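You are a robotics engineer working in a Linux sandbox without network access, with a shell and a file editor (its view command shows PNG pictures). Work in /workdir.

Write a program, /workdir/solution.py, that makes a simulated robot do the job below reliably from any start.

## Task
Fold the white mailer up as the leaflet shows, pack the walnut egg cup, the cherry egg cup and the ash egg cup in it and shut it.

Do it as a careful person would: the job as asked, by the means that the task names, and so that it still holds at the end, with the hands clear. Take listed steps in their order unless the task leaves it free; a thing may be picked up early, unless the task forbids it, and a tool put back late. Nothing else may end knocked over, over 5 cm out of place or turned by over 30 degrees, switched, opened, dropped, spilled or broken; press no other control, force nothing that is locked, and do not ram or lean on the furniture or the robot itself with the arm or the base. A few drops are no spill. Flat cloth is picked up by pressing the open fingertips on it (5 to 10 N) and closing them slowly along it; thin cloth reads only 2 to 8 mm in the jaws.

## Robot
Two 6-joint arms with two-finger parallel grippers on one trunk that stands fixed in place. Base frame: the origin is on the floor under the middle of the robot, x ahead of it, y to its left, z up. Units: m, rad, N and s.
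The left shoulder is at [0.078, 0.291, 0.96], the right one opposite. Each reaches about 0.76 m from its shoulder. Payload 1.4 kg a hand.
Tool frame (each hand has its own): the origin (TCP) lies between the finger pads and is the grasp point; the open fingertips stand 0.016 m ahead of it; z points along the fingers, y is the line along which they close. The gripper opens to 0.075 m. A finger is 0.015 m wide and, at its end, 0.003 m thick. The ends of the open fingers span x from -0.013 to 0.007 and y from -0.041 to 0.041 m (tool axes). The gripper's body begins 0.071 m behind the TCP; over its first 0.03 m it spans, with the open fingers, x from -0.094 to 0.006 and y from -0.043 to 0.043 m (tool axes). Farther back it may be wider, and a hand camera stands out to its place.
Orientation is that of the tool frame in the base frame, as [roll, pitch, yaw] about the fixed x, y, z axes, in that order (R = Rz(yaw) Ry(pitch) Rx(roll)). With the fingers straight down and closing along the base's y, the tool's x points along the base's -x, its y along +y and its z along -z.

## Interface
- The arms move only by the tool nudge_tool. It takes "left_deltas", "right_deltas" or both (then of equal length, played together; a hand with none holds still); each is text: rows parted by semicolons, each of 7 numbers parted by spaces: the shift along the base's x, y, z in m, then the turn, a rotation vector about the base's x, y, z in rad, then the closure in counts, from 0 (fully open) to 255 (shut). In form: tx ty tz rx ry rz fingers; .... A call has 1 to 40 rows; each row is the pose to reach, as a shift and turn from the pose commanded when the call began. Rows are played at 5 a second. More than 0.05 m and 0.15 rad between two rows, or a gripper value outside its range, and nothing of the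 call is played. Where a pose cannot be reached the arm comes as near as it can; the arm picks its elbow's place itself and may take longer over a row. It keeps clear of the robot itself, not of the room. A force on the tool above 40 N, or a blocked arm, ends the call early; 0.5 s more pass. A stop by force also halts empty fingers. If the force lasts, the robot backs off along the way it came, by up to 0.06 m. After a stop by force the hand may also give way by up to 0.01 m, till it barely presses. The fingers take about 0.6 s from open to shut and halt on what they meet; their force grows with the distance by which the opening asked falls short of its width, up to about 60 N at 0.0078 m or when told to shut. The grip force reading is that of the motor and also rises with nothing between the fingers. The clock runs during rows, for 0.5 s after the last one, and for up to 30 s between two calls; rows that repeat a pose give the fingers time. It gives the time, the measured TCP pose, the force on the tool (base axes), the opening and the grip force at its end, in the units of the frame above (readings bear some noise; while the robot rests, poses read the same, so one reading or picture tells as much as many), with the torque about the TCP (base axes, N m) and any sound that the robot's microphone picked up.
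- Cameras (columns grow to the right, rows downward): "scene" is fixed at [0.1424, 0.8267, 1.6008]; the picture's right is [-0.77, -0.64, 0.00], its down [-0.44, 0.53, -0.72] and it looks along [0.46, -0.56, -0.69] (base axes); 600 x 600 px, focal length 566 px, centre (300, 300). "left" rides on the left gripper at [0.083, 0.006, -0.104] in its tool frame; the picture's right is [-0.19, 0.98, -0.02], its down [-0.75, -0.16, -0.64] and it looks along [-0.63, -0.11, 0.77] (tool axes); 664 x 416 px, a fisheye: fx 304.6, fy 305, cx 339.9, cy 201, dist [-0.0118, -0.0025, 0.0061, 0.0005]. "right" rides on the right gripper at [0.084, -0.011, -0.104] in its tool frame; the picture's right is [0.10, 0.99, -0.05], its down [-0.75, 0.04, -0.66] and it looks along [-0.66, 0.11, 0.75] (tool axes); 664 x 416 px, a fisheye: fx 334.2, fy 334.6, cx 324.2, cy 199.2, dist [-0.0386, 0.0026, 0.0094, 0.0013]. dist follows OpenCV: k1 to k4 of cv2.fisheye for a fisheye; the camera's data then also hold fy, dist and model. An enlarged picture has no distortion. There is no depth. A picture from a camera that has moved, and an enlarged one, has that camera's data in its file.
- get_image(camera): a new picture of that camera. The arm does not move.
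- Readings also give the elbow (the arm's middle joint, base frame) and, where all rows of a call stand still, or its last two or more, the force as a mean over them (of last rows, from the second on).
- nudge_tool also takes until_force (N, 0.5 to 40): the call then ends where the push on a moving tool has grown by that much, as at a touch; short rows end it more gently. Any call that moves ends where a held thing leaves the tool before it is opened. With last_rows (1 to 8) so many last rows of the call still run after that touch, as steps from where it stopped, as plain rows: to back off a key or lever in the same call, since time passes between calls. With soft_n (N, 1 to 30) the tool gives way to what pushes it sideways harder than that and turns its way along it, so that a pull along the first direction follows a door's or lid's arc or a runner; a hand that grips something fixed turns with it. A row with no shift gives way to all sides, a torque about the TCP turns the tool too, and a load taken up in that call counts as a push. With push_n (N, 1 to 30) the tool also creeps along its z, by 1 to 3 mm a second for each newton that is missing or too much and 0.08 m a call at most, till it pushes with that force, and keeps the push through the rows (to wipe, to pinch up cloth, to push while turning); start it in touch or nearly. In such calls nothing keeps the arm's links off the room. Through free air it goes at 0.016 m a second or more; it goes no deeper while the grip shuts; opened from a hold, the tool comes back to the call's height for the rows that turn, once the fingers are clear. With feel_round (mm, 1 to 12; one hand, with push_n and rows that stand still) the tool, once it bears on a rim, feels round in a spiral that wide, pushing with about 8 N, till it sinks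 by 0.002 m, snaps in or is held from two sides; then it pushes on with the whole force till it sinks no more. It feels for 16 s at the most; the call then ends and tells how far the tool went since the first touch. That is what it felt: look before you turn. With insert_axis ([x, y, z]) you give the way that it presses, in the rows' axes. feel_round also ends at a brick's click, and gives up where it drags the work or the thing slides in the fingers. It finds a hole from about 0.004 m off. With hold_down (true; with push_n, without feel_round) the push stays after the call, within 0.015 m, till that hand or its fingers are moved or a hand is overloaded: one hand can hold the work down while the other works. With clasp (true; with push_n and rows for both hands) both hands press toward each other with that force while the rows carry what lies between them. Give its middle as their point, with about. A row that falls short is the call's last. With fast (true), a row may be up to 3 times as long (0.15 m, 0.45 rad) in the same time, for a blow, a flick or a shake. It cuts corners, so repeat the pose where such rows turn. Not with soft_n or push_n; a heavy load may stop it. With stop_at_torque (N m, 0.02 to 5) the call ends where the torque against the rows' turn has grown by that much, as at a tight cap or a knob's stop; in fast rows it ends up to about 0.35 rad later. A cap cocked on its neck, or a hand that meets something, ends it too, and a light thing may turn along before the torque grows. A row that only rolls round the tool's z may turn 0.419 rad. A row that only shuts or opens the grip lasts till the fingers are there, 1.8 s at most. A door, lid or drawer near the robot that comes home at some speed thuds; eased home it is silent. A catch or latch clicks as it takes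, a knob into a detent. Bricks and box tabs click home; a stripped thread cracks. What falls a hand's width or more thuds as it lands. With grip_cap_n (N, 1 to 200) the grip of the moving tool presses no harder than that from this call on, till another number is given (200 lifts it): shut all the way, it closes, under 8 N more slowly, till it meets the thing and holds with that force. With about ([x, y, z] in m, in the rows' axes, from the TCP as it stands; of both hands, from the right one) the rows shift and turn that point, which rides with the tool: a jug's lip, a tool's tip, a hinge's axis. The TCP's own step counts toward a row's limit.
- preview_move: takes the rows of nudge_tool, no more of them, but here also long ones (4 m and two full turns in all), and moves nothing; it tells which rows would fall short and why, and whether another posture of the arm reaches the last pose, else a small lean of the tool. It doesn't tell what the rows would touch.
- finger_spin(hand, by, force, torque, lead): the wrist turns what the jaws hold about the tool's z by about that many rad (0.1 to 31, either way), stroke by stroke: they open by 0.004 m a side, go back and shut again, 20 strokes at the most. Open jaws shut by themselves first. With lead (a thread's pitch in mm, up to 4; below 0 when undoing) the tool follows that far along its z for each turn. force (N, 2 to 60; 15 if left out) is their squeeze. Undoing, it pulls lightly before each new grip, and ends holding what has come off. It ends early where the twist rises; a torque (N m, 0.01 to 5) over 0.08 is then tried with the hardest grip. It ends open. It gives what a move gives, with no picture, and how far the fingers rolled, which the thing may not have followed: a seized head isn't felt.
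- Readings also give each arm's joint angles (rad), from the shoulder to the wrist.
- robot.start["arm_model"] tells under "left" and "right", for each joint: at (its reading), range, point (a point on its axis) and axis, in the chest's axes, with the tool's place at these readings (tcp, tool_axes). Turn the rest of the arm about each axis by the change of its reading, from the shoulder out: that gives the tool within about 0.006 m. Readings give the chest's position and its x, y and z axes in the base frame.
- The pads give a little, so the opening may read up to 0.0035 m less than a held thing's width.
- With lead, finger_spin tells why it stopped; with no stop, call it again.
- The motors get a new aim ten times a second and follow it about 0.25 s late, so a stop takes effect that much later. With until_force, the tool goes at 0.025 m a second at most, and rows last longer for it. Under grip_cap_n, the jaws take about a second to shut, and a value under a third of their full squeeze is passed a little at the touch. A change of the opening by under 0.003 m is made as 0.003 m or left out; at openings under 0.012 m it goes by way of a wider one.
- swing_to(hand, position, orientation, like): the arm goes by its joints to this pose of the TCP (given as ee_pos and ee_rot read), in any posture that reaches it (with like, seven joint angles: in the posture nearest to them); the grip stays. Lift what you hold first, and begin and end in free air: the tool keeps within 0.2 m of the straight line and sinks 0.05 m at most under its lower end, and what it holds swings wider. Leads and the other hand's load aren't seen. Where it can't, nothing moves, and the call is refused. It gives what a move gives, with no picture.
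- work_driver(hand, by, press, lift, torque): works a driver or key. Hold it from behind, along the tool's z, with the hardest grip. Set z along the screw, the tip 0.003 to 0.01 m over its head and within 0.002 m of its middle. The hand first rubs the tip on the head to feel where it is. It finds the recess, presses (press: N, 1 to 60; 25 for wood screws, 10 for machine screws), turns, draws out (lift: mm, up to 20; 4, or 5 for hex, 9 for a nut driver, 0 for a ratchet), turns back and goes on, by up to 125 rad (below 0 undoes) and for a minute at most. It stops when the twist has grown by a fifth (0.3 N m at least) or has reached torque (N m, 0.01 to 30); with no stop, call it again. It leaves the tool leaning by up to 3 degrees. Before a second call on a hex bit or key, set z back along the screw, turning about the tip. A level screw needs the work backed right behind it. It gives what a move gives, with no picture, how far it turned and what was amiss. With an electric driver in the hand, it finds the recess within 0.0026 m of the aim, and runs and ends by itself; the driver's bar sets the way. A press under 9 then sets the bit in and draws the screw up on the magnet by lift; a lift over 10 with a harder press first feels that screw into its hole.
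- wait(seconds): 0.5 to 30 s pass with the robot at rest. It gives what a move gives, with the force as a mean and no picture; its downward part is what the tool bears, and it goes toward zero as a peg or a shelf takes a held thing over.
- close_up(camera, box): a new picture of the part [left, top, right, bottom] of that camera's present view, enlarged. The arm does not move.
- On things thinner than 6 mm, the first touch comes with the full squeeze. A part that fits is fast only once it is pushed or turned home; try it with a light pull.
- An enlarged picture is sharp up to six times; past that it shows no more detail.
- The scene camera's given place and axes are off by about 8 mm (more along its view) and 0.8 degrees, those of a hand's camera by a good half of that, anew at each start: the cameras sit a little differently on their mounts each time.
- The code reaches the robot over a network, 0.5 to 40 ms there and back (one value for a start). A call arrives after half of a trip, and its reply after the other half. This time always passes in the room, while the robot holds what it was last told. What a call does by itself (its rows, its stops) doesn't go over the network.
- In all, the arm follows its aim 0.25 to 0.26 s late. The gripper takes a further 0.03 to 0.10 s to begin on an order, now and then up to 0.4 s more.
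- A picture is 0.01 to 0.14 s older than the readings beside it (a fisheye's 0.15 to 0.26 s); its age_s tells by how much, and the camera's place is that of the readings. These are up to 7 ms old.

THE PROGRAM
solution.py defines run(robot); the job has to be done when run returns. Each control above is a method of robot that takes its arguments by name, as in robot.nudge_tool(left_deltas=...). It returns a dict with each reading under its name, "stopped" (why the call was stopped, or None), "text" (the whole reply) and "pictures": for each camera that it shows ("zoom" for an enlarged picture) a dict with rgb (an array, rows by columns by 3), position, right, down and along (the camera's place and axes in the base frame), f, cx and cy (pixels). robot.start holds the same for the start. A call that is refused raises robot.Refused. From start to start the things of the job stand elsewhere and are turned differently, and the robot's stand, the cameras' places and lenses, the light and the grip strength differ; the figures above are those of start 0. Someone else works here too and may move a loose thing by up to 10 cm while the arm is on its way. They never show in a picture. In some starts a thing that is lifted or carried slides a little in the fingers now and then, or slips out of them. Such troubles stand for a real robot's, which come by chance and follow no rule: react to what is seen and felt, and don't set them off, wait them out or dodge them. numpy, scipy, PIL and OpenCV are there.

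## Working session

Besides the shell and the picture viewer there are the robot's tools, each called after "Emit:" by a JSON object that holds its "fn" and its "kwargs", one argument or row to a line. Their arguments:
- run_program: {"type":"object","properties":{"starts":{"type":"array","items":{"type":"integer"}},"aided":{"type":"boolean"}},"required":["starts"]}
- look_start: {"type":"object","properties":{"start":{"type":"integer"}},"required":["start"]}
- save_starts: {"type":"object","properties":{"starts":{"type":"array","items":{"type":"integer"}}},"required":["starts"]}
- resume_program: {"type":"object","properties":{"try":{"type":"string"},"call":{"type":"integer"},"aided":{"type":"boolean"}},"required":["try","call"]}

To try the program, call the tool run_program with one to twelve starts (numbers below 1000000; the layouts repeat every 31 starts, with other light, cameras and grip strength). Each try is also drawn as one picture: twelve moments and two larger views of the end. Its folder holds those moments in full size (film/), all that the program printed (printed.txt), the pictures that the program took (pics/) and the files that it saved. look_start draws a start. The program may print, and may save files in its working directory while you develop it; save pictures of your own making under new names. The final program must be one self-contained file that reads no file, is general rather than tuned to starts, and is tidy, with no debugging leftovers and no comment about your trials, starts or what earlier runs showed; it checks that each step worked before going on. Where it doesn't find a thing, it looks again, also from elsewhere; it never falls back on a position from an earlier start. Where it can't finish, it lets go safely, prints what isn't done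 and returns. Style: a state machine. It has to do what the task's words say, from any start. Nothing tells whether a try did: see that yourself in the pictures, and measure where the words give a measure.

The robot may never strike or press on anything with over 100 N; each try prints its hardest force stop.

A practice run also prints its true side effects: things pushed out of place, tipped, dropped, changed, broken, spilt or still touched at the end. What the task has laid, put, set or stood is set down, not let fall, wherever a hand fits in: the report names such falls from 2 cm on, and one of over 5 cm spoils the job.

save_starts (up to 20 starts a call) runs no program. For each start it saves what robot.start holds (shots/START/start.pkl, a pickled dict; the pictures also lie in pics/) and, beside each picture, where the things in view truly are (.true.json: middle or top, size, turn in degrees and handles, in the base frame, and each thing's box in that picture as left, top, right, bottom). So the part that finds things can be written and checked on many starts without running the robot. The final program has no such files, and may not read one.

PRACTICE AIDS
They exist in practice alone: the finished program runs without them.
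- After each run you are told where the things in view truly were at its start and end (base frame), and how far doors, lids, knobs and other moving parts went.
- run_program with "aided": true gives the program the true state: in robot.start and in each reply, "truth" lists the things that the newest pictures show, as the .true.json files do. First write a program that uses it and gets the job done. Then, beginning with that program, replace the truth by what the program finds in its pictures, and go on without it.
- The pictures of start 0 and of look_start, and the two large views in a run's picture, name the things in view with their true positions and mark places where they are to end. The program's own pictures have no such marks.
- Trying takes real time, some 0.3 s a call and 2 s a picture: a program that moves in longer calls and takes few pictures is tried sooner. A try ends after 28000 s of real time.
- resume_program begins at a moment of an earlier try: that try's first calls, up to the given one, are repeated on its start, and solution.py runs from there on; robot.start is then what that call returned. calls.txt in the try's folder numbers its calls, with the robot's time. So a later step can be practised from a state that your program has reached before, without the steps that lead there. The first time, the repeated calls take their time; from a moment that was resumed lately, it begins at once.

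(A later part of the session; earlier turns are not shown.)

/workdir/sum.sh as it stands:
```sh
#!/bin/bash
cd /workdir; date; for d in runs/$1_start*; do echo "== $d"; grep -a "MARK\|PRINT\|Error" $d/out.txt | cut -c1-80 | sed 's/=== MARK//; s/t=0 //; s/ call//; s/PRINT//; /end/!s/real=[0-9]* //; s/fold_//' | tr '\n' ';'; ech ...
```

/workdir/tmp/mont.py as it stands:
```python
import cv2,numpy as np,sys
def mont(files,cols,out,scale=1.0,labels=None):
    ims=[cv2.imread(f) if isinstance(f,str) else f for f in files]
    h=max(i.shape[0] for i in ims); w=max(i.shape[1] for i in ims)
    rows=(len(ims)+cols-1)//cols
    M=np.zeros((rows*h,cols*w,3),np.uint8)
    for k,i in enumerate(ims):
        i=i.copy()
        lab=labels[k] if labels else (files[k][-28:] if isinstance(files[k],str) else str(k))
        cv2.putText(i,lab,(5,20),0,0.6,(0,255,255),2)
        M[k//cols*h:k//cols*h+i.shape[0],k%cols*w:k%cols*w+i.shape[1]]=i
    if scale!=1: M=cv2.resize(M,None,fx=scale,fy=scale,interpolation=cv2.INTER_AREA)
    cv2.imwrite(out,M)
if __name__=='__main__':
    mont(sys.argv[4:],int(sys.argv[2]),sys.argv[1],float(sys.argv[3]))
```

Emit:
{"fn": "run_program", "kwargs": {
  "starts": [0,1,3,5,6,8,9,10,13,15],
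  "aided": true
}}

```text
start 0: the program ran to its end; ended at 1391 s after 229 calls; force stops 0; side effects: order box front is still touched; picture: runs/070_start0/film.png
truly, at the start (base frame, m): white mailer middle [0.493, 0.183, 0.739], turned -94.0 degrees; walnut egg cup middle [0.516, -0.234, 0.76], turned 70.0 degrees; white mailer inside top [0.497, 0.183, 0.74], turned -94.0 degrees; cherry egg cup middle [0.426, -0.111, 0.76], turned -14.0 degrees; ash egg cup middle [0.579, -0.117, 0.76], turned -13.0 degrees; white mailer front wall middle [0.408, 0.19, 0.739], turned to 0.0 degrees (shut 90.0, open 0.0); white mailer right front ear middle [0.4, 0.076, 0.739], turned to -0.0 degrees (shut 90.0, open 0.0); white mailer left front ear middle [0.417, 0.303, 0.739], turned to -0.0 degrees (shut 90.0, open 0.0); white mailer right outer wall middle [0.484, 0.066, 0.739], turned to 0.0 degrees (shut 90.0, open 0.0); white mailer right wall top middle [0.482, 0.036, 0.739], turned to 0.0 degrees (shut 90.0, open 0.0); white mailer right inner wall middle [0.48, 0.008, 0.739], turned to 0.0 degrees (shut 90.0, open 0.0); white mailer left outer wall middle [0.501, 0.301, 0.739], turned to 0.0 degrees (shut 90.0, open 0.0); white mailer left wall top middle [0.504, 0.33, 0.739], turned to 0.0 degrees (shut 90.0, open 0.0); white mailer back wall middle [0.578, 0.177, 0.739], turned to -0.0 degrees (shut 90.0, open 0.0); white mailer right back ear middle [0.568, 0.063, 0.739], turned to 0.0 degrees (shut 90.0, open 0.0); white mailer left inner wall middle [0.506, 0.359, 0.739], turned to 0.0 degrees (shut 90.0, open 0.0)
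truly, at the end (base frame, m): white mailer middle [0.034, 0.586, 0.915], turned 83.0 degrees; walnut egg cup middle [0.545, -0.385, 0.76], turned 73.0 degrees; cherry egg cup middle [0.461, -0.385, 0.76], turned -13.0 degrees; ash egg cup middle [0.628, -0.382, 0.76], turned -27.0 degrees; white mailer left front ear middle [0.074, 0.5, 1.017], turned to -13.4 degrees (shut 90.0, open 0.0); white mailer front wall middle [0.08, 0.605, 0.976], turned to 50.6 degrees (shut 90.0, open 0.0); white mailer left outer wall middle [0.021, 0.477, 0.959], turned to 0.1 degrees (shut 90.0, open 0.0); white mailer left wall top middle [0.018, 0.45, 0.97], turned to 0.9 degrees (shut 90.0, open 0.0); white mailer left inner wall middle [0.015, 0.424, 0.982], turned to 0.9 degrees (shut 90.0, open 0.0); white mailer left back ear middle [-0.049, 0.475, 0.922], turned to 0.6 degrees (shut 90.0, open 0.0); white mailer back wall middle [-0.038, 0.58, 0.879], turned to 40.7 degrees (shut 90.0, open 0.0); white mailer right front ear middle [0.098, 0.709, 0.932], turned to -13.4 degrees (shut 90.0, open 0.0); white mailer right outer wall middle [0.047, 0.695, 0.871], turned to 0.6 degrees (shut 90.0, open 0.0); white mailer right wall top middle [0.049, 0.722, 0.861], turned to 1.0 degrees (shut 90.0, open 0.0); white mailer right back ear middle [-0.024, 0.685, 0.837], turned to 0.7 degrees (shut 90.0, open 0.0); white mailer lid middle [-0.122, 0.587, 0.872], turned to -7.0 degrees (shut 90.0, open 0.0)
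truly, parts that move: white mailer front wall turns from 90 (shut) to 0 (open) degrees: 0 at the start, 0 to 150 on the way, 50.6 at the end; white mailer right front ear turns from 90 (shut) to 0 (open) degrees: -0 at the start, -27.7 to -0 on the way, -13.4 at the end; white mailer left front ear turns from 90 (shut) to 0 (open) degrees: -0 at the start, -27.7 to -0 on the way, -13.4 at the end; white mailer right outer wall turns from 90 (shut) to 0 (open) degrees: 0 at the start, 0 to 13.9 on the way, 0.6 at the end; white mailer right wall top turns from 90 (shut) to 0 (open) degrees: 0 at the start, 0 to 6.2 on the way, 1 at the end; white mailer right inner wall turns from 90 (shut) to 0 (open) degrees: 0 at the start, 0 to 0.1 on the way, 0.1 at the end; white mailer left outer wall turns from 90 (shut) to 0 (open) degrees: 0 at the start, 0 to 6.4 on the way, 0.1 at the end; white mailer left wall top turns from 90 (shut) to 0 (open) degrees: 0 at the start, 0 to 7.8 on the way, 0.9 at the end

start 1: the program ran to its end; ended at 1385 s after 410 calls; force stops 0; side effects: none; picture: runs/070_start1/film.png
truly, at the start (base frame, m): white mailer middle [0.458, 0.217, 0.738], turned -82.0 degrees; walnut egg cup middle [0.382, 0.006, 0.76], turned -131.0 degrees; white mailer inside top [0.462, 0.218, 0.739], turned -82.0 degrees; cherry egg cup middle [0.588, 0.013, 0.76], turned -72.0 degrees; ash egg cup middle [0.42, -0.103, 0.76], turned -130.0 degrees; white mailer front wall middle [0.374, 0.205, 0.738], turned to 0.0 degrees (shut 90.0, open 0.0); white mailer left front ear middle [0.359, 0.318, 0.738], turned to -0.0 degrees (shut 90.0, open 0.0); white mailer left outer wall middle [0.442, 0.334, 0.738], turned to 0.0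 degrees (shut 90.0, open 0.0); white mailer right front ear middle [0.391, 0.092, 0.738], turned to -0.0 degrees (shut 90.0, open 0.0); white mailer left wall top middle [0.438, 0.363, 0.738], turned to 0.0 degrees (shut 90.0, open 0.0); white mailer left inner wall middle [0.434, 0.391, 0.738], turned to 0.0 degrees (shut 90.0, open 0.0); white mailer right outer wall middle [0.475, 0.1, 0.738], turned to 0.0 degrees (shut 90.0, open 0.0); white mailer back wall middle [0.543, 0.229, 0.738], turned to -0.0 degrees (shut 90.0, open 0.0); white mailer left back ear middle [0.525, 0.342, 0.738], turned to 0.0 degrees (shut 90.0, open 0.0); white mailer right wall top middle [0.479, 0.071, 0.738], turned to 0.0 degrees (shut 90.0, open 0.0); white mailer right inner wall middle [0.483, 0.043, 0.738], turned to 0.0 degrees (shut 90.0, open 0.0)
truly, at the end (base frame, m): 
truly, parts that move: white mailer front wall turns from 90 (shut) to 0 (open) degrees: 0 at the start, 0 to 148.2 on the way, 89.1 at the end; white mailer left front ear turns from 90 (shut) to 0 (open) degrees: -0 at the start, -25.7 to 154.3 on the way, 89.5 at the end; white mailer left outer wall turns from 90 (shut) to 0 (open) degrees: 0 at the start, 0 to 90.5 on the way, 89.5 at the end; white mailer right front ear turns from 90 (shut) to 0 (open) degrees: -0 at the start, -25.7 to 152.2 on the way, 89.5 at the end; white mailer left wall top turns from 90 (shut) to 0 (open) degrees: 0 at the start, -0.1 to 103.3 on the way, 88.7 at the end; white mailer left inner wall turns from 90 (shut) to 0 (open) degrees: 0 at the start, 0 to 107.6 on the way, 90.5 at the end; white mailer right outer wall turns from 90 (shut) to 0 (open) degrees: 0 at the start, 0 to 90.5 on the way, 89.5 at the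 end; white mailer back wall turns from 90 (shut) to 0 (open) degrees: -0 at the start, -0.5 to 91.8 on the way, 91.3 at the end

start 3: the program ran to its end; ended at 1418 s after 408 calls; force stops 0; side effects: none; picture: runs/070_start3/film.png
truly, at the start (base frame, m): white mailer middle [0.397, 0.156, 0.747], turned -75.0 degrees; walnut egg cup middle [0.571, -0.083, 0.766], turned 124.0 degrees; white mailer inside top [0.401, 0.157, 0.748], turned -75.0 degrees; cherry egg cup middle [0.485, -0.192, 0.766], turned -112.0 degrees; ash egg cup middle [0.455, -0.127, 0.766], turned -109.0 degrees; white mailer front wall middle [0.315, 0.135, 0.747], turned to 0.0 degrees (shut 90.0, open 0.0); white mailer right front ear middle [0.345, 0.025, 0.747], turned to -0.0 degrees (shut 90.0, open 0.0); white mailer left front ear middle [0.287, 0.246, 0.747], turned to -0.0 degrees (shut 90.0, open 0.0); white mailer right outer wall middle [0.427, 0.042, 0.747], turned to 0.0 degrees (shut 90.0, open 0.0); white mailer right wall top middle [0.435, 0.014, 0.747], turned to 0.0 degrees (shut 90.0, open 0.0); white mailer left outer wall middle [0.368, 0.271, 0.747], turned to 0.0 degrees (shut 90.0, open 0.0); white mailer back wall middle [0.48, 0.178, 0.747], turned to -0.0 degrees (shut 90.0, open 0.0); white mailer right inner wall middle [0.442, -0.014, 0.747], turned to 0.0 degrees (shut 90.0, open 0.0); white mailer left wall top middle [0.36, 0.299, 0.747], turned to 0.0 degrees (shut 90.0, open 0.0); white mailer right back ear middle [0.507, 0.067, 0.747], turned to 0.0 degrees (shut 90.0, open 0.0); white mailer left inner wall middle [0.353, 0.327, 0.747], turned to 0.0 degrees (shut 90.0, open 0.0)
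truly, at the end (base frame, m): 
truly, parts that move: white mailer front wall turns from 90 (shut) to 0 (open) degrees: 0 at the start, 0 to 151 on the way, 89.1 at the end; white mailer right front ear turns from 90 (shut) to 0 (open) degrees: -0 at the start, -32.6 to 154.2 on the way, 89.5 at the end; white mailer left front ear turns from 90 (shut) to 0 (open) degrees: -0 at the start, -32.6 to 157 on the way, 89.5 at the end; white mailer right outer wall turns from 90 (shut) to 0 (open) degrees: 0 at the start, 0 to 90.5 on the way, 89.5 at the end; white mailer right wall top turns from 90 (shut) to 0 (open) degrees: 0 at the start, 0 to 102.8 on the way, 88.1 at the end; white mailer left outer wall turns from 90 (shut) to 0 (open) degrees: 0 at the start, -0.2 to 90.5 on the way, 89.5 at the end; white mailer back wall turns from 90 (shut) to 0 (open) degrees: -0 at the start, -1.7 to 91.8 on the way, 91.4 at the end; white mailer right inner wall turns from 90 (shut) to 0 (open) degrees: 0 at the start, 0 to 105.6 on the way, 91.2 at the end

start 5: the program ran to its end; ended at 1392 s after 432 calls; force stops 0; side effects: none; picture: runs/070_start5/film.png
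truly, at the start (base frame, m): white mailer middle [0.377, 0.233, 0.75], turned -61.0 degrees; walnut egg cup middle [0.339, -0.002, 0.77], turned 143.0 degrees; white mailer inside top [0.381, 0.235, 0.751], turned -61.0 degrees; cherry egg cup middle [0.433, -0.08, 0.77], turned 57.0 degrees; ash egg cup middle [0.352, -0.087, 0.77], turned 108.0 degrees; white mailer front wall middle [0.303, 0.192, 0.75], turned to 0.0 degrees (shut 90.0, open 0.0); white mailer right front ear middle [0.359, 0.092, 0.75], turned to -0.0 degrees (shut 90.0, open 0.0); white mailer left front ear middle [0.248, 0.292, 0.75], turned to -0.0 degrees (shut 90.0, open 0.0); white mailer right outer wall middle [0.434, 0.13, 0.75], turned to -0.0 degrees (shut 90.0, open 0.0); white mailer left outer wall middle [0.32, 0.336, 0.75], turned to -0.0 degrees (shut 90.0, open 0.0); white mailer back wall middle [0.452, 0.274, 0.75], turned to -0.0 degrees (shut 90.0, open 0.0); white mailer right wall top middle [0.449, 0.104, 0.75], turned to 0.0 degrees (shut 90.0, open 0.0); white mailer left wall top middle [0.306, 0.362, 0.75], turned to 0.0 degrees (shut 90.0, open 0.0); white mailer right back ear middle [0.506, 0.174, 0.75], turned to 0.0 degrees (shut 90.0, open 0.0); white mailer left back ear middle [0.395, 0.373, 0.75], turned to 0.0 degrees (shut 90.0, open 0.0); white mailer right inner wall middle [0.463, 0.079, 0.75], turned to 0.0 degrees (shut 90.0, open 0.0)
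truly, at the end (base frame, m): 
truly, parts that move: white mailer front wall turns from 90 (shut) to 0 (open) degrees: 0 at the start, 0 to 147.1 on the way, 89.1 at the end; white mailer right front ear turns from 90 (shut) to 0 (open) degrees: -0 at the start, -22.6 to 147.9 on the way, 89.5 at the end; white mailer left front ear turns from 90 (shut) to 0 (open) degrees: -0 at the start, -22.6 to 155 on the way, 89.5 at the end; white mailer right outer wall turns from 90 (shut) to 0 (open) degrees: -0 at the start, -0 to 90.5 on the way, 89.5 at the end; white mailer left outer wall turns from 90 (shut) to 0 (open) degrees: -0 at the start, -0.1 to 90.5 on the way, 89.5 at the end; white mailer back wall turns from 90 (shut) to 0 (open) degrees: -0 at the start, -0.6 to 91.8 on the way, 91.4 at the end; white mailer right wall top turns from 90 (shut) to 0 (open) degrees: 0 at the start, -0.1 to 92.2 on the way, 87.1 at the end; white mailer left wall top turns from 90 (shut) to 0 (open) degrees: 0 at the start, -0.1 to 103.2 on the way, 88.6 at the end

start 6: the program ran to its end; ended at 1415 s after 424 calls; force stops 0; side effects: none; picture: runs/070_start6/film.png
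truly, at the start (base frame, m): white mailer middle [0.419, 0.201, 0.733], turned -73.0 degrees; walnut egg cup middle [0.352, -0.091, 0.754], turned -35.0 degrees; white mailer inside top [0.423, 0.202, 0.734], turned -73.0 degrees; cherry egg cup middle [0.502, -0.1, 0.754], turned -165.0 degrees; ash egg cup middle [0.396, -0.042, 0.754], turned -10.0 degrees; white mailer front wall middle [0.338, 0.176, 0.733], turned to 0.0 degrees (shut 90.0, open 0.0); white mailer left front ear middle [0.305, 0.286, 0.733], turned to -0.0 degrees (shut 90.0, open 0.0); white mailer right front ear middle [0.372, 0.067, 0.733], turned to -0.0 degrees (shut 90.0, open 0.0); white mailer left outer wall middle [0.384, 0.314, 0.733], turned to 0.0 degrees (shut 90.0, open 0.0); white mailer right outer wall middle [0.453, 0.088, 0.733], turned to 0.0 degrees (shut 90.0, open 0.0); white mailer left wall top middle [0.376, 0.342, 0.733], turned to 0.0 degrees (shut 90.0, open 0.0); white mailer back wall middle [0.501, 0.226, 0.733], turned to -0.0 degrees (shut 90.0, open 0.0); white mailer right wall top middle [0.462, 0.06, 0.733], turned to 0.0 degrees (shut 90.0, open 0.0); white mailer left inner wall middle [0.367, 0.37, 0.733], turned to 0.0 degrees (shut 90.0, open 0.0); white mailer left back ear middle [0.466, 0.335, 0.733], turned to 0.0 degrees (shut 90.0, open 0.0); white mailer right inner wall middle [0.47, 0.033, 0.733], turned to 0.0 degrees (shut 90.0, open 0.0)
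truly, at the end (base frame, m): 
truly, parts that move: white mailer front wall turns from 90 (shut) to 0 (open) degrees: 0 at the start, 0 to 148.4 on the way, 89.1 at the end; white mailer left front ear turns from 90 (shut) to 0 (open) degrees: -0 at the start, -26.4 to 156.2 on the way, 89.5 at the end; white mailer right front ear turns from 90 (shut) to 0 (open) degrees: -0 at the start, -26.4 to 153 on the way, 89.5 at the end; white mailer left outer wall turns from 90 (shut) to 0 (open) degrees: 0 at the start, 0 to 90.5 on the way, 89.5 at the end; white mailer right outer wall turns from 90 (shut) to 0 (open) degrees: 0 at the start, 0 to 90.5 on the way, 89.5 at the end; white mailer left wall top turns from 90 (shut) to 0 (open) degrees: 0 at the start, -0.1 to 103.2 on the way, 88.3 at the end; white mailer back wall turns from 90 (shut) to 0 (open) degrees: -0 at the start, -0.1 to 91.8 on the way, 91.4 at the end; white mailer right wall top turns from 90 (shut) to 0 (open) degrees: 0 at the start, -0.1 to 103.2 on the way, 88.4 at the end

start 8: the program ran to its end; ended at 1430 s after 450 calls; force stops 0; side effects: none; picture: runs/070_start8/film.png
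truly, at the start (base frame, m): white mailer middle [0.437, 0.277, 0.736], turned -80.0 degrees; walnut egg cup middle [0.537, -0.179, 0.755], turned -176.0 degrees; white mailer inside top [0.441, 0.278, 0.737], turned -80.0 degrees; cherry egg cup middle [0.594, -0.099, 0.755], turned -92.0 degrees; ash egg cup middle [0.485, 0.005, 0.755], turned 149.0 degrees; white mailer front wall middle [0.353, 0.263, 0.736], turned to 0.0 degrees (shut 90.0, open 0.0); white mailer right front ear middle [0.373, 0.15, 0.736], turned to -0.0 degrees (shut 90.0, open 0.0); white mailer left front ear middle [0.335, 0.375, 0.736], turned to -0.0 degrees (shut 90.0, open 0.0); white mailer right outer wall middle [0.457, 0.161, 0.736], turned to 0.0 degrees (shut 90.0, open 0.0); white mailer right wall top middle [0.462, 0.132, 0.736], turned to 0.0 degrees (shut 90.0, open 0.0); white mailer left outer wall middle [0.417, 0.393, 0.736], turned to 0.0 degrees (shut 90.0, open 0.0); white mailer right inner wall middle [0.466, 0.103, 0.736], turned to 0.0 degrees (shut 90.0, open 0.0); white mailer left wall top middle [0.412, 0.422, 0.736], turned to 0.0 degrees (shut 90.0, open 0.0); white mailer back wall middle [0.521, 0.291, 0.736], turned to -0.0 degrees (shut 90.0, open 0.0); white mailer right back ear middle [0.539, 0.178, 0.736], turned to 0.0 degrees (shut 90.0, open 0.0); white mailer left inner wall middle [0.408, 0.451, 0.736], turned to 0.0 degrees (shut 90.0, open 0.0)
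truly, at the end (base frame, m): 
truly, parts that move: white mailer front wall turns from 90 (shut) to 0 (open) degrees: 0 at the start, 0 to 149.8 on the way, 89.1 at the end; white mailer right front ear turns from 90 (shut) to 0 (open) degrees: -0 at the start, -27.7 to 154.4 on the way, 89.5 at the end; white mailer left front ear turns from 90 (shut) to 0 (open) degrees: -0 at the start, -27.7 to 157.6 on the way, 89.5 at the end; white mailer right outer wall turns from 90 (shut) to 0 (open) degrees: 0 at the start, 0 to 90.5 on the way, 89.5 at the end; white mailer right wall top turns from 90 (shut) to 0 (open) degrees: 0 at the start, -0.1 to 102.8 on the way, 87.3 at the end; white mailer left outer wall turns from 90 (shut) to 0 (open) degrees: 0 at the start, -0.1 to 90.5 on the way, 89.5 at the end; white mailer right inner wall turns from 90 (shut) to 0 (open) degrees: 0 at the start, 0 to 108.7 on the way, 92 at the end; white mailer left wall top turns from 90 (shut) to 0 (open) degrees: 0 at the start, 0 to 100.7 on the way, 88.3 at the end

start 9: the program ran to its end; ended at 64 s after 16 calls; force stops 0; side effects: none; picture: runs/070_start9/film.png
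truly, at the start (base frame, m): white mailer middle [0.45, 0.171, 0.734], turned -96.0 degrees; walnut egg cup middle [0.563, -0.093, 0.754], turned -137.0 degrees; white mailer inside top [0.454, 0.171, 0.735], turned -96.0 degrees; cherry egg cup middle [0.412, -0.247, 0.754], turned -173.0 degrees; ash egg cup middle [0.432, -0.107, 0.754], turned 146.0 degrees; white mailer right front ear middle [0.355, 0.067, 0.734], turned to -0.0 degrees (shut 90.0, open 0.0); white mailer front wall middle [0.366, 0.18, 0.734], turned to 0.0 degrees (shut 90.0, open 0.0); white mailer right outer wall middle [0.438, 0.054, 0.734], turned to 0.0 degrees (shut 90.0, open 0.0); white mailer right wall top middle [0.435, 0.025, 0.734], turned to 0.0 degrees (shut 90.0, open 0.0); white mailer right inner wall middle [0.431, -0.004, 0.734], turned to 0.0 degrees (shut 90.0, open 0.0); white mailer left front ear middle [0.379, 0.294, 0.734], turned to -0.0 degrees (shut 90.0, open 0.0); white mailer right back ear middle [0.522, 0.049, 0.734], turned to 0.0 degrees (shut 90.0, open 0.0); white mailer back wall middle [0.536, 0.162, 0.734], turned to -0.0 degrees (shut 90.0, open 0.0); white mailer left outer wall middle [0.463, 0.288, 0.734], turned to 0.0 degrees (shut 90.0, open 0.0); white mailer left wall top middle [0.466, 0.318, 0.734], turned to 0.0 degrees (shut 90.0, open 0.0); white mailer left inner wall middle [0.469, 0.346, 0.734], turned to 0.0 degrees (shut 90.0, open 0.0)
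truly, at the end (base frame, m): white mailer middle [0.45, 0.171, 0.734], turned -96.0 degrees; walnut egg cup middle [0.563, -0.093, 0.754], turned -137.0 degrees; white mailer inside top [0.454, 0.171, 0.735], turned -96.0 degrees; cherry egg cup middle [0.412, -0.247, 0.754], turned -173.0 degrees; ash egg cup middle [0.432, -0.107, 0.754], turned 146.0 degrees; white mailer left front ear middle [0.379, 0.294, 0.734], turned to -0.0 degrees (shut 90.0, open 0.0); white mailer front wall middle [0.366, 0.18, 0.734], turned to 0.0 degrees (shut 90.0, open 0.0); white mailer left outer wall middle [0.463, 0.288, 0.734], turned to 0.0 degrees (shut 90.0, open 0.0); white mailer left wall top middle [0.466, 0.318, 0.734], turned to 0.0 degrees (shut 90.0, open 0.0); white mailer left inner wall middle [0.469, 0.346, 0.734], turned to 0.0 degrees (shut 90.0, open 0.0); white mailer right front ear middle [0.355, 0.067, 0.734], turned to -0.0 degrees (shut 90.0, open 0.0); white mailer left back ear middle [0.546, 0.276, 0.734], turned to 0.0 degrees (shut 90.0, open 0.0); white mailer back wall middle [0.536, 0.162, 0.734], turned to -0.0 degrees (shut 90.0, open 0.0); white mailer right outer wall middle [0.438, 0.054, 0.734], turned to 0.0 degrees (shut 90.0, open 0.0); white mailer right wall top middle [0.435, 0.025, 0.734], turned to 0.0 degrees (shut 90.0, open 0.0); white mailer right back ear middle [0.522, 0.049, 0.734], turned to 0.0 degrees (shut 90.0, open 0.0)
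truly, parts that move: white mailer right front ear turns from 90 (shut) to 0 (open) degrees: -0 at the start, -0 to -0 on the way, -0 at the end; white mailer front wall turns from 90 (shut) to 0 (open) degrees: 0 at the start, 0 to 0 on the way, 0 at the end; white mailer right outer wall turns from 90 (shut) to 0 (open) degrees: 0 at the start, 0 to 0 on the way, 0 at the end; white mailer right wall top turns from 90 (shut) to 0 (open) degrees: 0 at the start, 0 to 0 on the way, 0 at the end; white mailer right inner wall turns from 90 (shut) to 0 (open) degrees: 0 at the start, 0 to 0 on the way, 0 at the end; white mailer left front ear turns from 90 (shut) to 0 (open) degrees: -0 at the start, -0 to -0 on the way, -0 at the end; white mailer right back ear turns from 90 (shut) to 0 (open) degrees: 0 at the start, 0 to 0 on the way, 0 at the end; white mailer back wall turns from 90 (shut) to 0 (open) degrees: -0 at the start, -0 to -0 on the way, -0 at the end

start 10: the program ran to its end; ended at 1631 s after 494 calls; force stops 0; side effects: none; picture: runs/070_start10/film.png
truly, at the start (base frame, m): white mailer middle [0.507, 0.134, 0.75], turned 32.0 degrees; walnut egg cup middle [0.393, -0.276, 0.771], turned -59.0 degrees; white mailer inside top [0.505, 0.138, 0.751], turned 32.0 degrees; cherry egg cup middle [0.496, -0.089, 0.771], turned 157.0 degrees; ash egg cup middle [0.403, -0.073, 0.771], turned -144.0 degrees; white mailer left back ear middle [0.366, 0.145, 0.75], turned to 0.0 degrees (shut 90.0, open 0.0); white mailer left lid wing middle [0.329, 0.226, 0.75], turned to 0.0 degrees (shut 90.0, open 0.0); white mailer left inner wall middle [0.358, 0.041, 0.75], turned to 0.0 degrees (shut 90.0, open 0.0); white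 mailer left wall top middle [0.382, 0.056, 0.75], turned to 0.0 degrees (shut 90.0, open 0.0); white mailer left outer wall middle [0.407, 0.072, 0.75], turned to -0.0 degrees (shut 90.0, open 0.0); white mailer back wall middle [0.462, 0.207, 0.75], turned to -0.0 degrees (shut 90.0, open 0.0); white mailer lid middle [0.417, 0.278, 0.75], turned to -0.0 degrees (shut 90.0, open 0.0); white mailer left front ear middle [0.455, 0.003, 0.75], turned to -0.0 degrees (shut 90.0, open 0.0); white mailer tuck flap middle [0.374, 0.347, 0.75], turned to -0.0 degrees (shut 90.0, open 0.0); white mailer front wall middle [0.553, 0.062, 0.75], turned to 0.0 degrees (shut 90.0, open 0.0); white mailer right lid wing middle [0.503, 0.335, 0.75], turned to 0.0 degrees (shut 90.0, open 0.0)
truly, at the end (base frame, m): white mailer middle [0.416, 0.032, 0.75], turned -65.0 degrees; walnut egg cup middle [0.391, 0.073, 0.773], turned 31.0 degrees; white mailer inside top [0.419, 0.034, 0.751], turned -65.0 degrees; cherry egg cup middle [0.432, -0.027, 0.773], turned -128.0 degrees; ash egg cup middle [0.429, 0.038, 0.773], turned 154.0 degrees
truly, parts that move: white mailer left back ear turns from 90 (shut) to 0 (open) degrees: 0 at the start, -4.9 to 154.8 on the way, 89.5 at the end; white mailer left lid wing turns from 90 (shut) to 0 (open) degrees: 0 at the start, 0 to 155.6 on the way, 89.4 at the end; white mailer left inner wall turns from 90 (shut) to 0 (open) degrees: 0 at the start, 0 to 98.6 on the way, 92.5 at the end; white mailer left wall top turns from 90 (shut) to 0 (open) degrees: 0 at the start, 0 to 102.9 on the way, 86.7 at the end; white mailer left outer wall turns from 90 (shut) to 0 (open) degrees: -0 at the start, -0 to 90.5 on the way, 89.5 at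 the end; white mailer back wall turns from 90 (shut) to 0 (open) degrees: -0 at the start, -0.2 to 91.8 on the way, 91.4 at the end; white mailer lid turns from 90 (shut) to 0 (open) degrees: -0 at the start, -52.9 to 90.7 on the way, 90.7 at the end; white mailer left front ear turns from 90 (shut) to 0 (open) degrees: -0 at the start, -72.1 to 145.8 on the way, 89.5 at the end

start 13: the program ran to its end; ended at 1483 s after 425 calls; force stops 0; side effects: none; picture: runs/070_start13/film.png
truly, at the start (base frame, m): white mailer middle [0.41, 0.018, 0.746], turned -72.0 degrees; walnut egg cup middle [0.436, -0.306, 0.768], turned -77.0 degrees; white mailer inside top [0.414, 0.019, 0.747], turned -72.0 degrees; cherry egg cup middle [0.31, -0.228, 0.768], turned -109.0 degrees; ash egg cup middle [0.39, -0.217, 0.768], turned -77.0 degrees; white mailer front wall middle [0.329, -0.008, 0.746], turned to 0.0 degrees (shut 90.0, open 0.0); white mailer left front ear middle [0.295, 0.101, 0.746], turned to -0.0 degrees (shut 90.0, open 0.0); white mailer left outer wall middle [0.374, 0.13, 0.746], turned to 0.0 degrees (shut 90.0, open 0.0); white mailer left wall top middle [0.365, 0.158, 0.746], turned to 0.0 degrees (shut 90.0, open 0.0); white mailer right front ear middle [0.365, -0.116, 0.746], turned to -0.0 degrees (shut 90.0, open 0.0); white mailer left inner wall middle [0.356, 0.186, 0.746], turned to 0.0 degrees (shut 90.0, open 0.0); white mailer right inner wall middle [0.464, -0.15, 0.746], turned to 0.0 degrees (shut 90.0, open 0.0); white mailer right wall top middle [0.455, -0.122, 0.746], turned to 0.0 degrees (shut 90.0, open 0.0); white mailer right outer wall middle [0.446, -0.094, 0.746], turned to 0.0 degrees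 (shut 90.0, open 0.0); white mailer back wall middle [0.491, 0.044, 0.746], turned to -0.0 degrees (shut 90.0, open 0.0); white mailer left back ear middle [0.455, 0.152, 0.746], turned to 0.0 degrees (shut 90.0, open 0.0)
truly, at the end (base frame, m): white mailer middle [0.41, 0.034, 0.746], turned -63.0 degrees; white mailer inside top [0.414, 0.036, 0.747], turned -63.0 degrees; cherry egg cup middle [0.379, 0.078, 0.77], turned -124.0 degrees; ash egg cup middle [0.428, -0.017, 0.77], turned -46.0 degrees
truly, parts that move: white mailer front wall turns from 90 (shut) to 0 (open) degrees: 0 at the start, 0 to 161.7 on the way, 89.1 at the end; white mailer left front ear turns from 90 (shut) to 0 (open) degrees: -0 at the start, -74 to 147.6 on the way, 89.5 at the end; white mailer left outer wall turns from 90 (shut) to 0 (open) degrees: 0 at the start, 0 to 90.5 on the way, 89.5 at the end; white mailer left wall top turns from 90 (shut) to 0 (open) degrees: 0 at the start, 0 to 102.9 on the way, 86.9 at the end; white mailer right front ear turns from 90 (shut) to 0 (open) degrees: -0 at the start, -74 to 155.8 on the way, 89.5 at the end; white mailer left inner wall turns from 90 (shut) to 0 (open) degrees: 0 at the start, 0 to 97.3 on the way, 92.3 at the end; white mailer right inner wall turns from 90 (shut) to 0 (open) degrees: 0 at the start, 0 to 102.7 on the way, 90.7 at the end; white mailer right wall top turns from 90 (shut) to 0 (open) degrees: 0 at the start, 0 to 102.6 on the way, 88.5 at the end

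start 15: the program ran to its end; ended at 462 s after 144 calls; force stops 0; side effects: none; picture: runs/070_start15/film.png
truly, at the start (base frame, m): white mailer middle [0.5, 0.155, 0.731], turned -76.0 degrees; walnut egg cup middle [0.454, -0.248, 0.75], turned 158.0 degrees; white mailer inside top [0.503, 0.156, 0.732], turned -76.0 degrees; cherry egg cup middle [0.404, -0.1, 0.75], turned -9.0 degrees; ash egg cup middle [0.596, -0.157, 0.75], turned 25.0 degrees; white mailer front wall middle [0.417, 0.135, 0.731], turned to 0.0 degrees (shut 90.0, open 0.0); white mailer left front ear middle [0.391, 0.246, 0.731], turned to -0.0 degrees (shut 90.0, open 0.0); white mailer right front ear middle [0.445, 0.024, 0.731], turned to -0.0 degrees (shut 90.0, open 0.0); white mailer left outer wall middle [0.471, 0.269, 0.731], turned to 0.0 degrees (shut 90.0, open 0.0); white mailer right inner wall middle [0.541, -0.016, 0.731], turned to 0.0 degrees (shut 90.0, open 0.0); white mailer left wall top middle [0.464, 0.298, 0.731], turned to 0.0 degrees (shut 90.0, open 0.0); white mailer right wall top middle [0.535, 0.012, 0.731], turned to 0.0 degrees (shut 90.0, open 0.0); white mailer right outer wall middle [0.528, 0.04, 0.731], turned to 0.0 degrees (shut 90.0, open 0.0); white mailer left inner wall middle [0.458, 0.326, 0.731], turned to 0.0 degrees (shut 90.0, open 0.0); white mailer back wall middle [0.583, 0.175, 0.731], turned to -0.0 degrees (shut 90.0, open 0.0); white mailer left back ear middle [0.554, 0.286, 0.731], turned to 0.0 degrees (shut 90.0, open 0.0)
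truly, at the end (base frame, m): white mailer middle [0.433, 0.175, 0.731], turned -108.0 degrees; walnut egg cup middle [0.472, -0.39, 0.75], turned 158.0 degrees; white mailer inside top [0.436, 0.174, 0.732], turned -108.0 degrees; cherry egg cup middle [0.386, -0.392, 0.75], turned -9.0 degrees; ash egg cup middle [0.556, -0.389, 0.75], turned 25.0 degrees
truly, parts that move: white mailer front wall turns from 90 (shut) to 0 (open) degrees: 0 at the start, 0 to 149.7 on the way, 88 at the end; white mailer left front ear turns from 90 (shut) to 0 (open) degrees: -0 at the start, -27.7 to -0 on the way, -13.7 at the end; white mailer right front ear turns from 90 (shut) to 0 (open) degrees: -0 at the start, -27.7 to -0 on the way, -13.7 at the end; white mailer left outer wall turns from 90 (shut) to 0 (open) degrees: 0 at the start, 0 to 0.3 on the way, 0.2 at the end; white mailer right inner wall turns from 90 (shut) to 0 (open) degrees: 0 at the start, 0 to 0.1 on the way, 0.1 at the end; white mailer left wall top turns from 90 (shut) to 0 (open) degrees: 0 at the start, -0.1 to 0 on the way, -0 at the end; white mailer right wall top turns from 90 (shut) to 0 (open) degrees: 0 at the start, -0.1 to 0 on the way, -0.1 at the end; white mailer right outer wall turns from 90 (shut) to 0 (open) degrees: 0 at the start, 0 to 0 on the way, 0 at the end
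```

```bash
cd /workdir && ./sum.sh 070
```

```text
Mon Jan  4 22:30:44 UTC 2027
== runs/070_start0
 survey t=13 3; clear_cups 35; clear_cups: an egg cup isn't where it should be; front 74; back 110; back: the mailer isn't to be seen where it was; back: the mailer doesn't look as it should; back: the mailer doesn't look as it should; back: the mailer doesn't look as it should; back: the mailer doesn't look as it should; Not done: fold back, fold ears, fold walls, fold wings, fold tuck, pack, s; end 229;
== runs/070_start1
 survey t=13 3; clear_cups 34; front 61; back 98; ears 127; walls 181; wings 262; tuck 320; pack 337; shut 387; check_lid t=1364 405; leave 408; The mailer is folded, packed and shut.; end 410;
== runs/070_start10
 survey t=16 3; clear_cups 37; clear_cups: no free way for the right arm; front 80; back 147; ears 178; walls 234; wings 311; tuck 396; pack 413; shut 471; check_lid t=1612 489; leave 492; The mailer is folded, packed and shut.; end 494;
== runs/070_start13
 survey t=16 3; clear_cups 34; clear_cups: no egg cup is in the jaws; front 72; back 110; ears 139; walls 195; wings 276; tuck 346; pack 358; shut 406; check_lid t=1466 421; leave 424; The mailer is folded, packed and shut.; end 425;
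== runs/070_start15
 survey t=17 3; clear_cups 34; front 62; back 96; back: the arms have no room; back: the arms have no room; back: the arms have no room; back: the arms have no room; back: the arms have no room; back: the arms have no room; Not done: fold back, fold ears, fold walls, fold wings, fold tuck, pack, s; end 144;
== runs/070_start3
 survey t=14 3; clear_cups 36; front 63; back 88; ears 134; walls 188; wings 264; tuck 335; pack 345; shut 388; check_lid t=1402 404; leave 407; The mailer is folded, packed and shut.; end 408;
== runs/070_start5
 survey t=16 3; clear_cups 35; front 63; back 101; ears 131; walls 189; wings 275; tuck 343; pack 356; shut 412; check_lid t=1377 428; leave 431; The mailer is folded, packed and shut.; end 432;
== runs/070_start6
 survey t=15 3; clear_cups 38; front 68; back 105; ears 134; walls 190; wings 277; tuck 349; pack 362; shut 403; check_lid t=1400 420; leave 423; The mailer is folded, packed and shut.; end 424;
== runs/070_start8
 survey t=12 3; clear_cups 38; front 69; back 108; ears 137; walls 196; wings 280; tuck 348; pack 364; shut 426; check_lid t=1415 446; leave 449; The mailer is folded, packed and shut.; end 450;
== runs/070_start9
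 survey t=16 3;TypeError: 'NoneType' object is not subscriptable; end 16;
```

```bash
cd /workdir && cat runs/070_start9/out.txt | cut -c1-170 | tail -22; echo ======; python3 log.py "070_start15" "MARK fold_back" 2600; echo ======; python3 log.py "070_start0" "MARK fold_back" 3000
```

```text
    experiment(g)
  File "solution.py", line 2438, in experiment
    try: g.work(g.__dict__.get("state", "find_mailer"))
  File "solution.py", line 1896, in work
    state, troubled = getattr(self, state)(), False
  File "solution.py", line 2410, in step
    return f(self)
  File "solution.py", line 1953, in survey
    self.calibrate(side)
  File "solution.py", line 1988, in calibrate
    self.park(OTHER[side])
  File "solution.py", line 1267, in park
    q = max((self.posture(side, pose(spot, axes(-Z, arm.chain.points[0] - spot)), 0) for spot in spots), key=shown)
  File "solution.py", line 1263, in shown
    view.put(view.given, arm.chain.balls(q, OPEN))
  File "solution.py", line 214, in balls
    tool, jacobian, p = self.forward(q)
  File "solution.py", line 173, in forward
    r = r @ rotvec(self.axes[i] * (q[i] - self.at[i]))
TypeError: 'NoneType' object is not subscriptable

=== MARK end call 16
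======

# fold_back t=0 call 96;  best_place 5 (437,170,-110); 105r @433,175,-108; 
PRINT fold_back: the arms have no room;  search_cups [[467, -401], [383, -402], [550, -401]] edge 360,-7.2;  best_place 5 (437,170,-110); 
PRINT fold_back: the arms have no room;  search_cups [[379, -399], [545, -399], [464, -398]] edge 360,-7.2;  best_place 5 (437,170,-110); 
PRINT fold_back: the arms have no room;  search_cups [[380, -404], [466, -399], [549, -398]] edge 360,-7.2;  best_place 5 (437,170,-110); 
PRINT fold_back: the arms have no room;  search_cups [[379, -402], [466, -401], [549, -401]] edge 360,-7.2;  best_place 5 (437,170,-110); 
PRINT fold_back: the arms have no room;  search_cups [[553, -401], [385, -401], [462, -399]] edge 360,-7.2;  best_place 5 (437,170,-110); 
PRINT fold_back: the arms have no room; 
PRINT Not done: fold back, fold ears, fold walls, fold wings, fold tuck, pack, shut, check lid, leave; 
# end call 144;
======

# fold_back t=0 call 110;  best_place 13 (415,170,-110); 118r @420,177,-109; 131l back=5 lid=8 rw=15; 138r back=61? lid=-4? rw=-6 @413,176,-113; 146r(0.72); 154l(FAILED) front=120/90 back=41/12 lid=4? ro=14/0 rt=5/0 rw=14? @481,365,12; 155r(FAILED); 156s(FAILED); 
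PRINT fold_back: the mailer isn't to be seen where it was; 158s(FAILED); 163r(FAILED) front=51/90 ro=1 @34,587,83; 164s(FAILED); 166r(FAILED); 167s(FAILED); 169r(FAILED); 170s(FAILED); 172r(FAILED); 173s(FAILED); 175r(FAILED); 176s(FAILED); 
PRINT fold_back: the mailer doesn't look as it should; 177s(FAILED); 181r(FAILED); 182s(FAILED); 184r(FAILED); 185s(FAILED); 187r(FAILED); 188s(FAILED); 190r(FAILED); 191s(FAILED); 193r(FAILED); 194s(FAILED); 
PRINT fold_back: the mailer doesn't look as it should; 195s(FAILED); 198r(FAILED); 199s(FAILED); 201r(FAILED); 202s(FAILED); 204r(FAILED); 205s(FAILED); 207r(FAILED); 208s(FAILED); 210r(FAILED); 211s(FAILED); 
PRINT fold_back: the mailer doesn't look as it should; 212s(FAILED); 215r(FAILED); 216s(FAILED); 218r(FAILED); 219s(FAILED); 221r(FAILED); 222s(FAILED); 224r(FAILED); 225s(FAILED); 227r(FAILED); 228s(FAILED); 
PRINT fold_back: the mailer doesn't look as it should; 
PRINT Not done: fold back, fold ears, fold walls, fold wings, fold tuck, pack, shut, check lid, leave; 
# end call 229;
```

View /workdir/runs/070_start0/film.png

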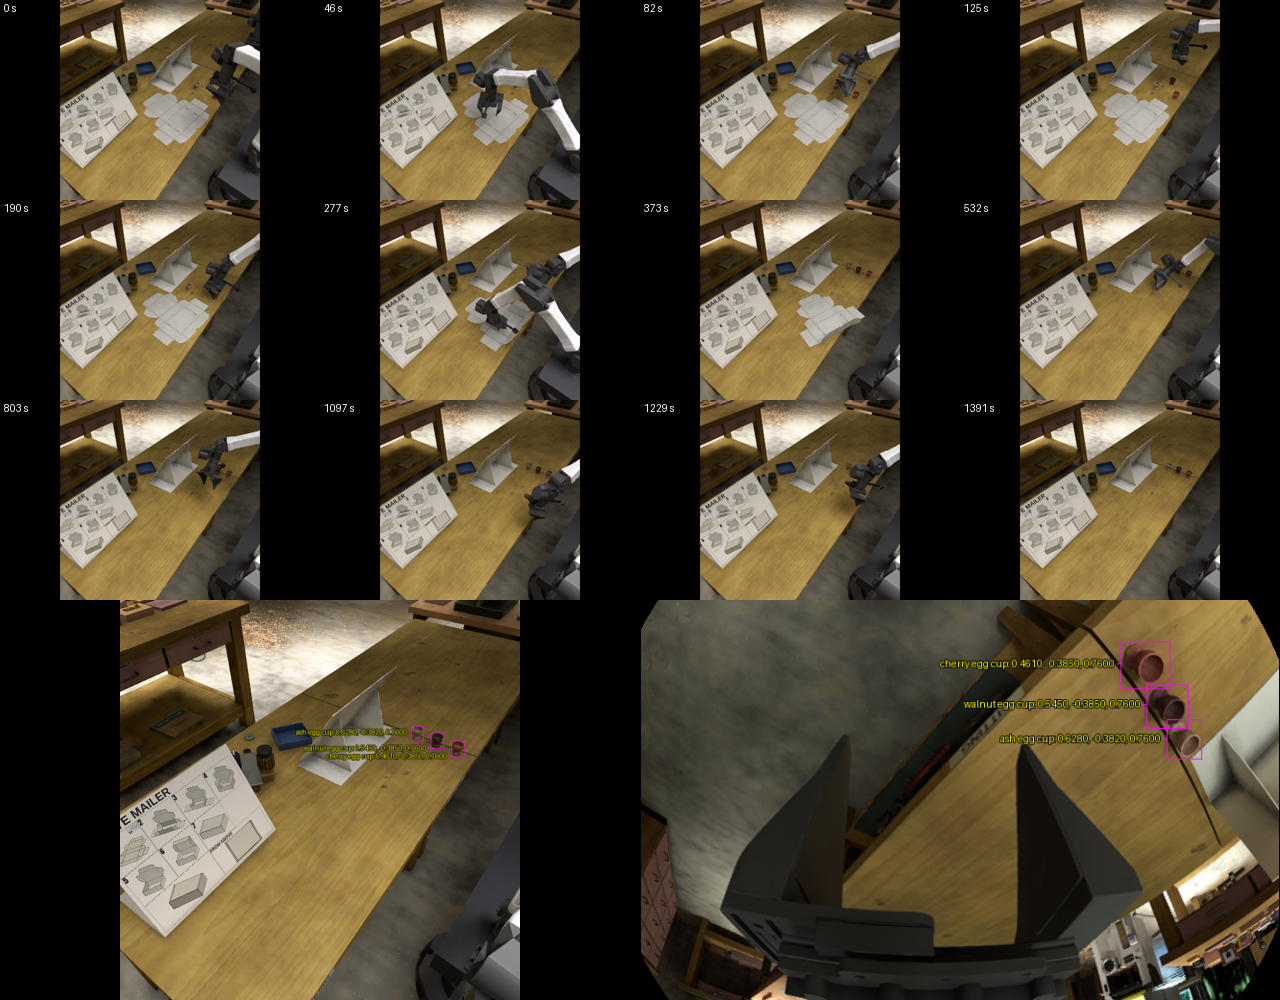

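```bash
cd /workdir && grep -a -n "" runs/070_start0/out.txt | sed -n '/MARK fold_back/,/\[158\]/p' | cut -c1-210; grep -a "^\(12[5-9]\|1[34][0-9]\|15[0-6]\)\b" runs/070_start0/calls.txt | cut -c1-90; ls runs/070_start0/v1[2-5]*.jpg
```

```text
53:=== MARK fold_back t=0 real=289 call 110
54:  best_place 13 (415,170,-110) 0s
55:[114] look r 0.96x232 0.1s box=[454 185 739],-89,0 est=[453.  178.9 737.5],-89.9 
56:  carry right (415,170,-110) 19s
57:[118] look r 0.98x319 0.1s box=[420 177 739],-109,0 est=[417.1 168.1 737.6],-110.1 
58:[121] look l 0.98x270 0.2s box=[420 177 739],-109,0 est=[416.5 169.9 737.7],-109.9  lfe=-14/-13
59:[125] look r 0.97x147 0.1s box=[418 177 739],-109,0 est=[422.2 169.8 737.2],-109.2 
60:[131] look l 0.92x399 0.6s box=[422 176 745],-109,6 est=[421.6 172.7 737. ],-109.8  back=5/7 lid=8/7 rw=15/14
61:[138] look r 0.75x345 7.2s box=[413 176 739],-113,0 est=[415.2 170.7 736.4],-113.9  front=90/89 back=?/61 lid=?/-4 lt=2/1 rw=-6/-5
62:[140] look r 0.79x325 3.4s box=[413 176 739],-113,0 est=[413.  170.1 736.4],-113.8  lid=-4/-4
63:-- fold_back 140
64:[143] look l 0.89x296 0.1s box=[413 176 739],-113,0 est=[413.6 169.9 735.9],-113.7  rfe=-14/-13
65:[146] look r 0.72x139 1.5s box=[413 176 739],-113,0 est=[414.9 168.7 736.3],-113.7  back=62/62 lw=?/2
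66:[154] look l FAILED 5.0s box=[481 365 786],12,23 est=[414.9 168.7 736.3],-113.7  front=120/90~2 back=41/12~5 lid=?/4~5 rfe=-18/-13~2 ro=14/-0 rt=5/0 rw=?/14~5
67:[155] look r FAILED 2.4s box=[481 365 786],12,23 est=[414.9 168.7 736.3],-113.7  front=120/90~3 back=41/12~5 rfe=-18/-13~3 ro=14/-0 rt=5/0
68:[156] look s FAILED 3.2s box=[481 365 786],12,23 est=[414.9 168.7 736.3],-113.7  front=120/90~3 back=41/12~6 rfe=-18/-13~3 ro=14/-0 rt=5/0
69:PRINT fold_back: the mailer isn't to be seen where it was
70:[158] look s FAILED 10.0s box=[481 365 786],12,23 est=[414.9 168.7 736.3],-113.7  front=120/90~3 back=41/12~25 rfe=-18/-13~3 ro=14/-0 rt=5/0
125 394.9 s get_image
126 396.2 s nudge_tool
127 400.5 s nudge_tool
128 402.2 s nudge_tool
129 404.8 s nudge_tool
130 410.3 s nudge_tool
131 410.3 s get_image
132 414.2 s nudge_tool
133 421.0 s nudge_tool
134 436.5 s wait
135 439.8 s nudge_tool
136 442.6 s nudge_tool
137 448.2 s nudge_tool
138 448.2 s get_image
139 459.4 s nudge_tool
140 459.4 s get_image
141 466.6 s nudge_tool
142 472.6 s nudge_tool
143 472.6 s get_image
144 477.1 s nudge_tool
145 481.5 s nudge_tool
146 481.5 s get_image
147 484.1 s nudge_tool
148 488.5 s nudge_tool
149 492.2 s nudge_tool
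150 494.7 s nudge_tool
151 500.1 s nudge_tool
152 500.8 s nudge_tool
153 501.5 s nudge_tool
154 501.5 s get_image
155 506.4 s get_image
156 508.9 s close_up
runs/070_start0/v121l.jpg
runs/070_start0/v125r.jpg
runs/070_start0/v131l.jpg
runs/070_start0/v138r.jpg
runs/070_start0/v140r.jpg
runs/070_start0/v143l.jpg
runs/070_start0/v146r.jpg
runs/070_start0/v154l.jpg
runs/070_start0/v155r.jpg
runs/070_start0/v156s.jpg
runs/070_start0/v158s.jpg
```

```bash
cd /workdir && d=runs/070_start0; python3 tmp/mont.py tmp/m.png 2 0.8 $d/v131l.jpg $d/v138r.jpg $d/v146r.jpg $d/v154l.jpg
```

```text
(no output)
```

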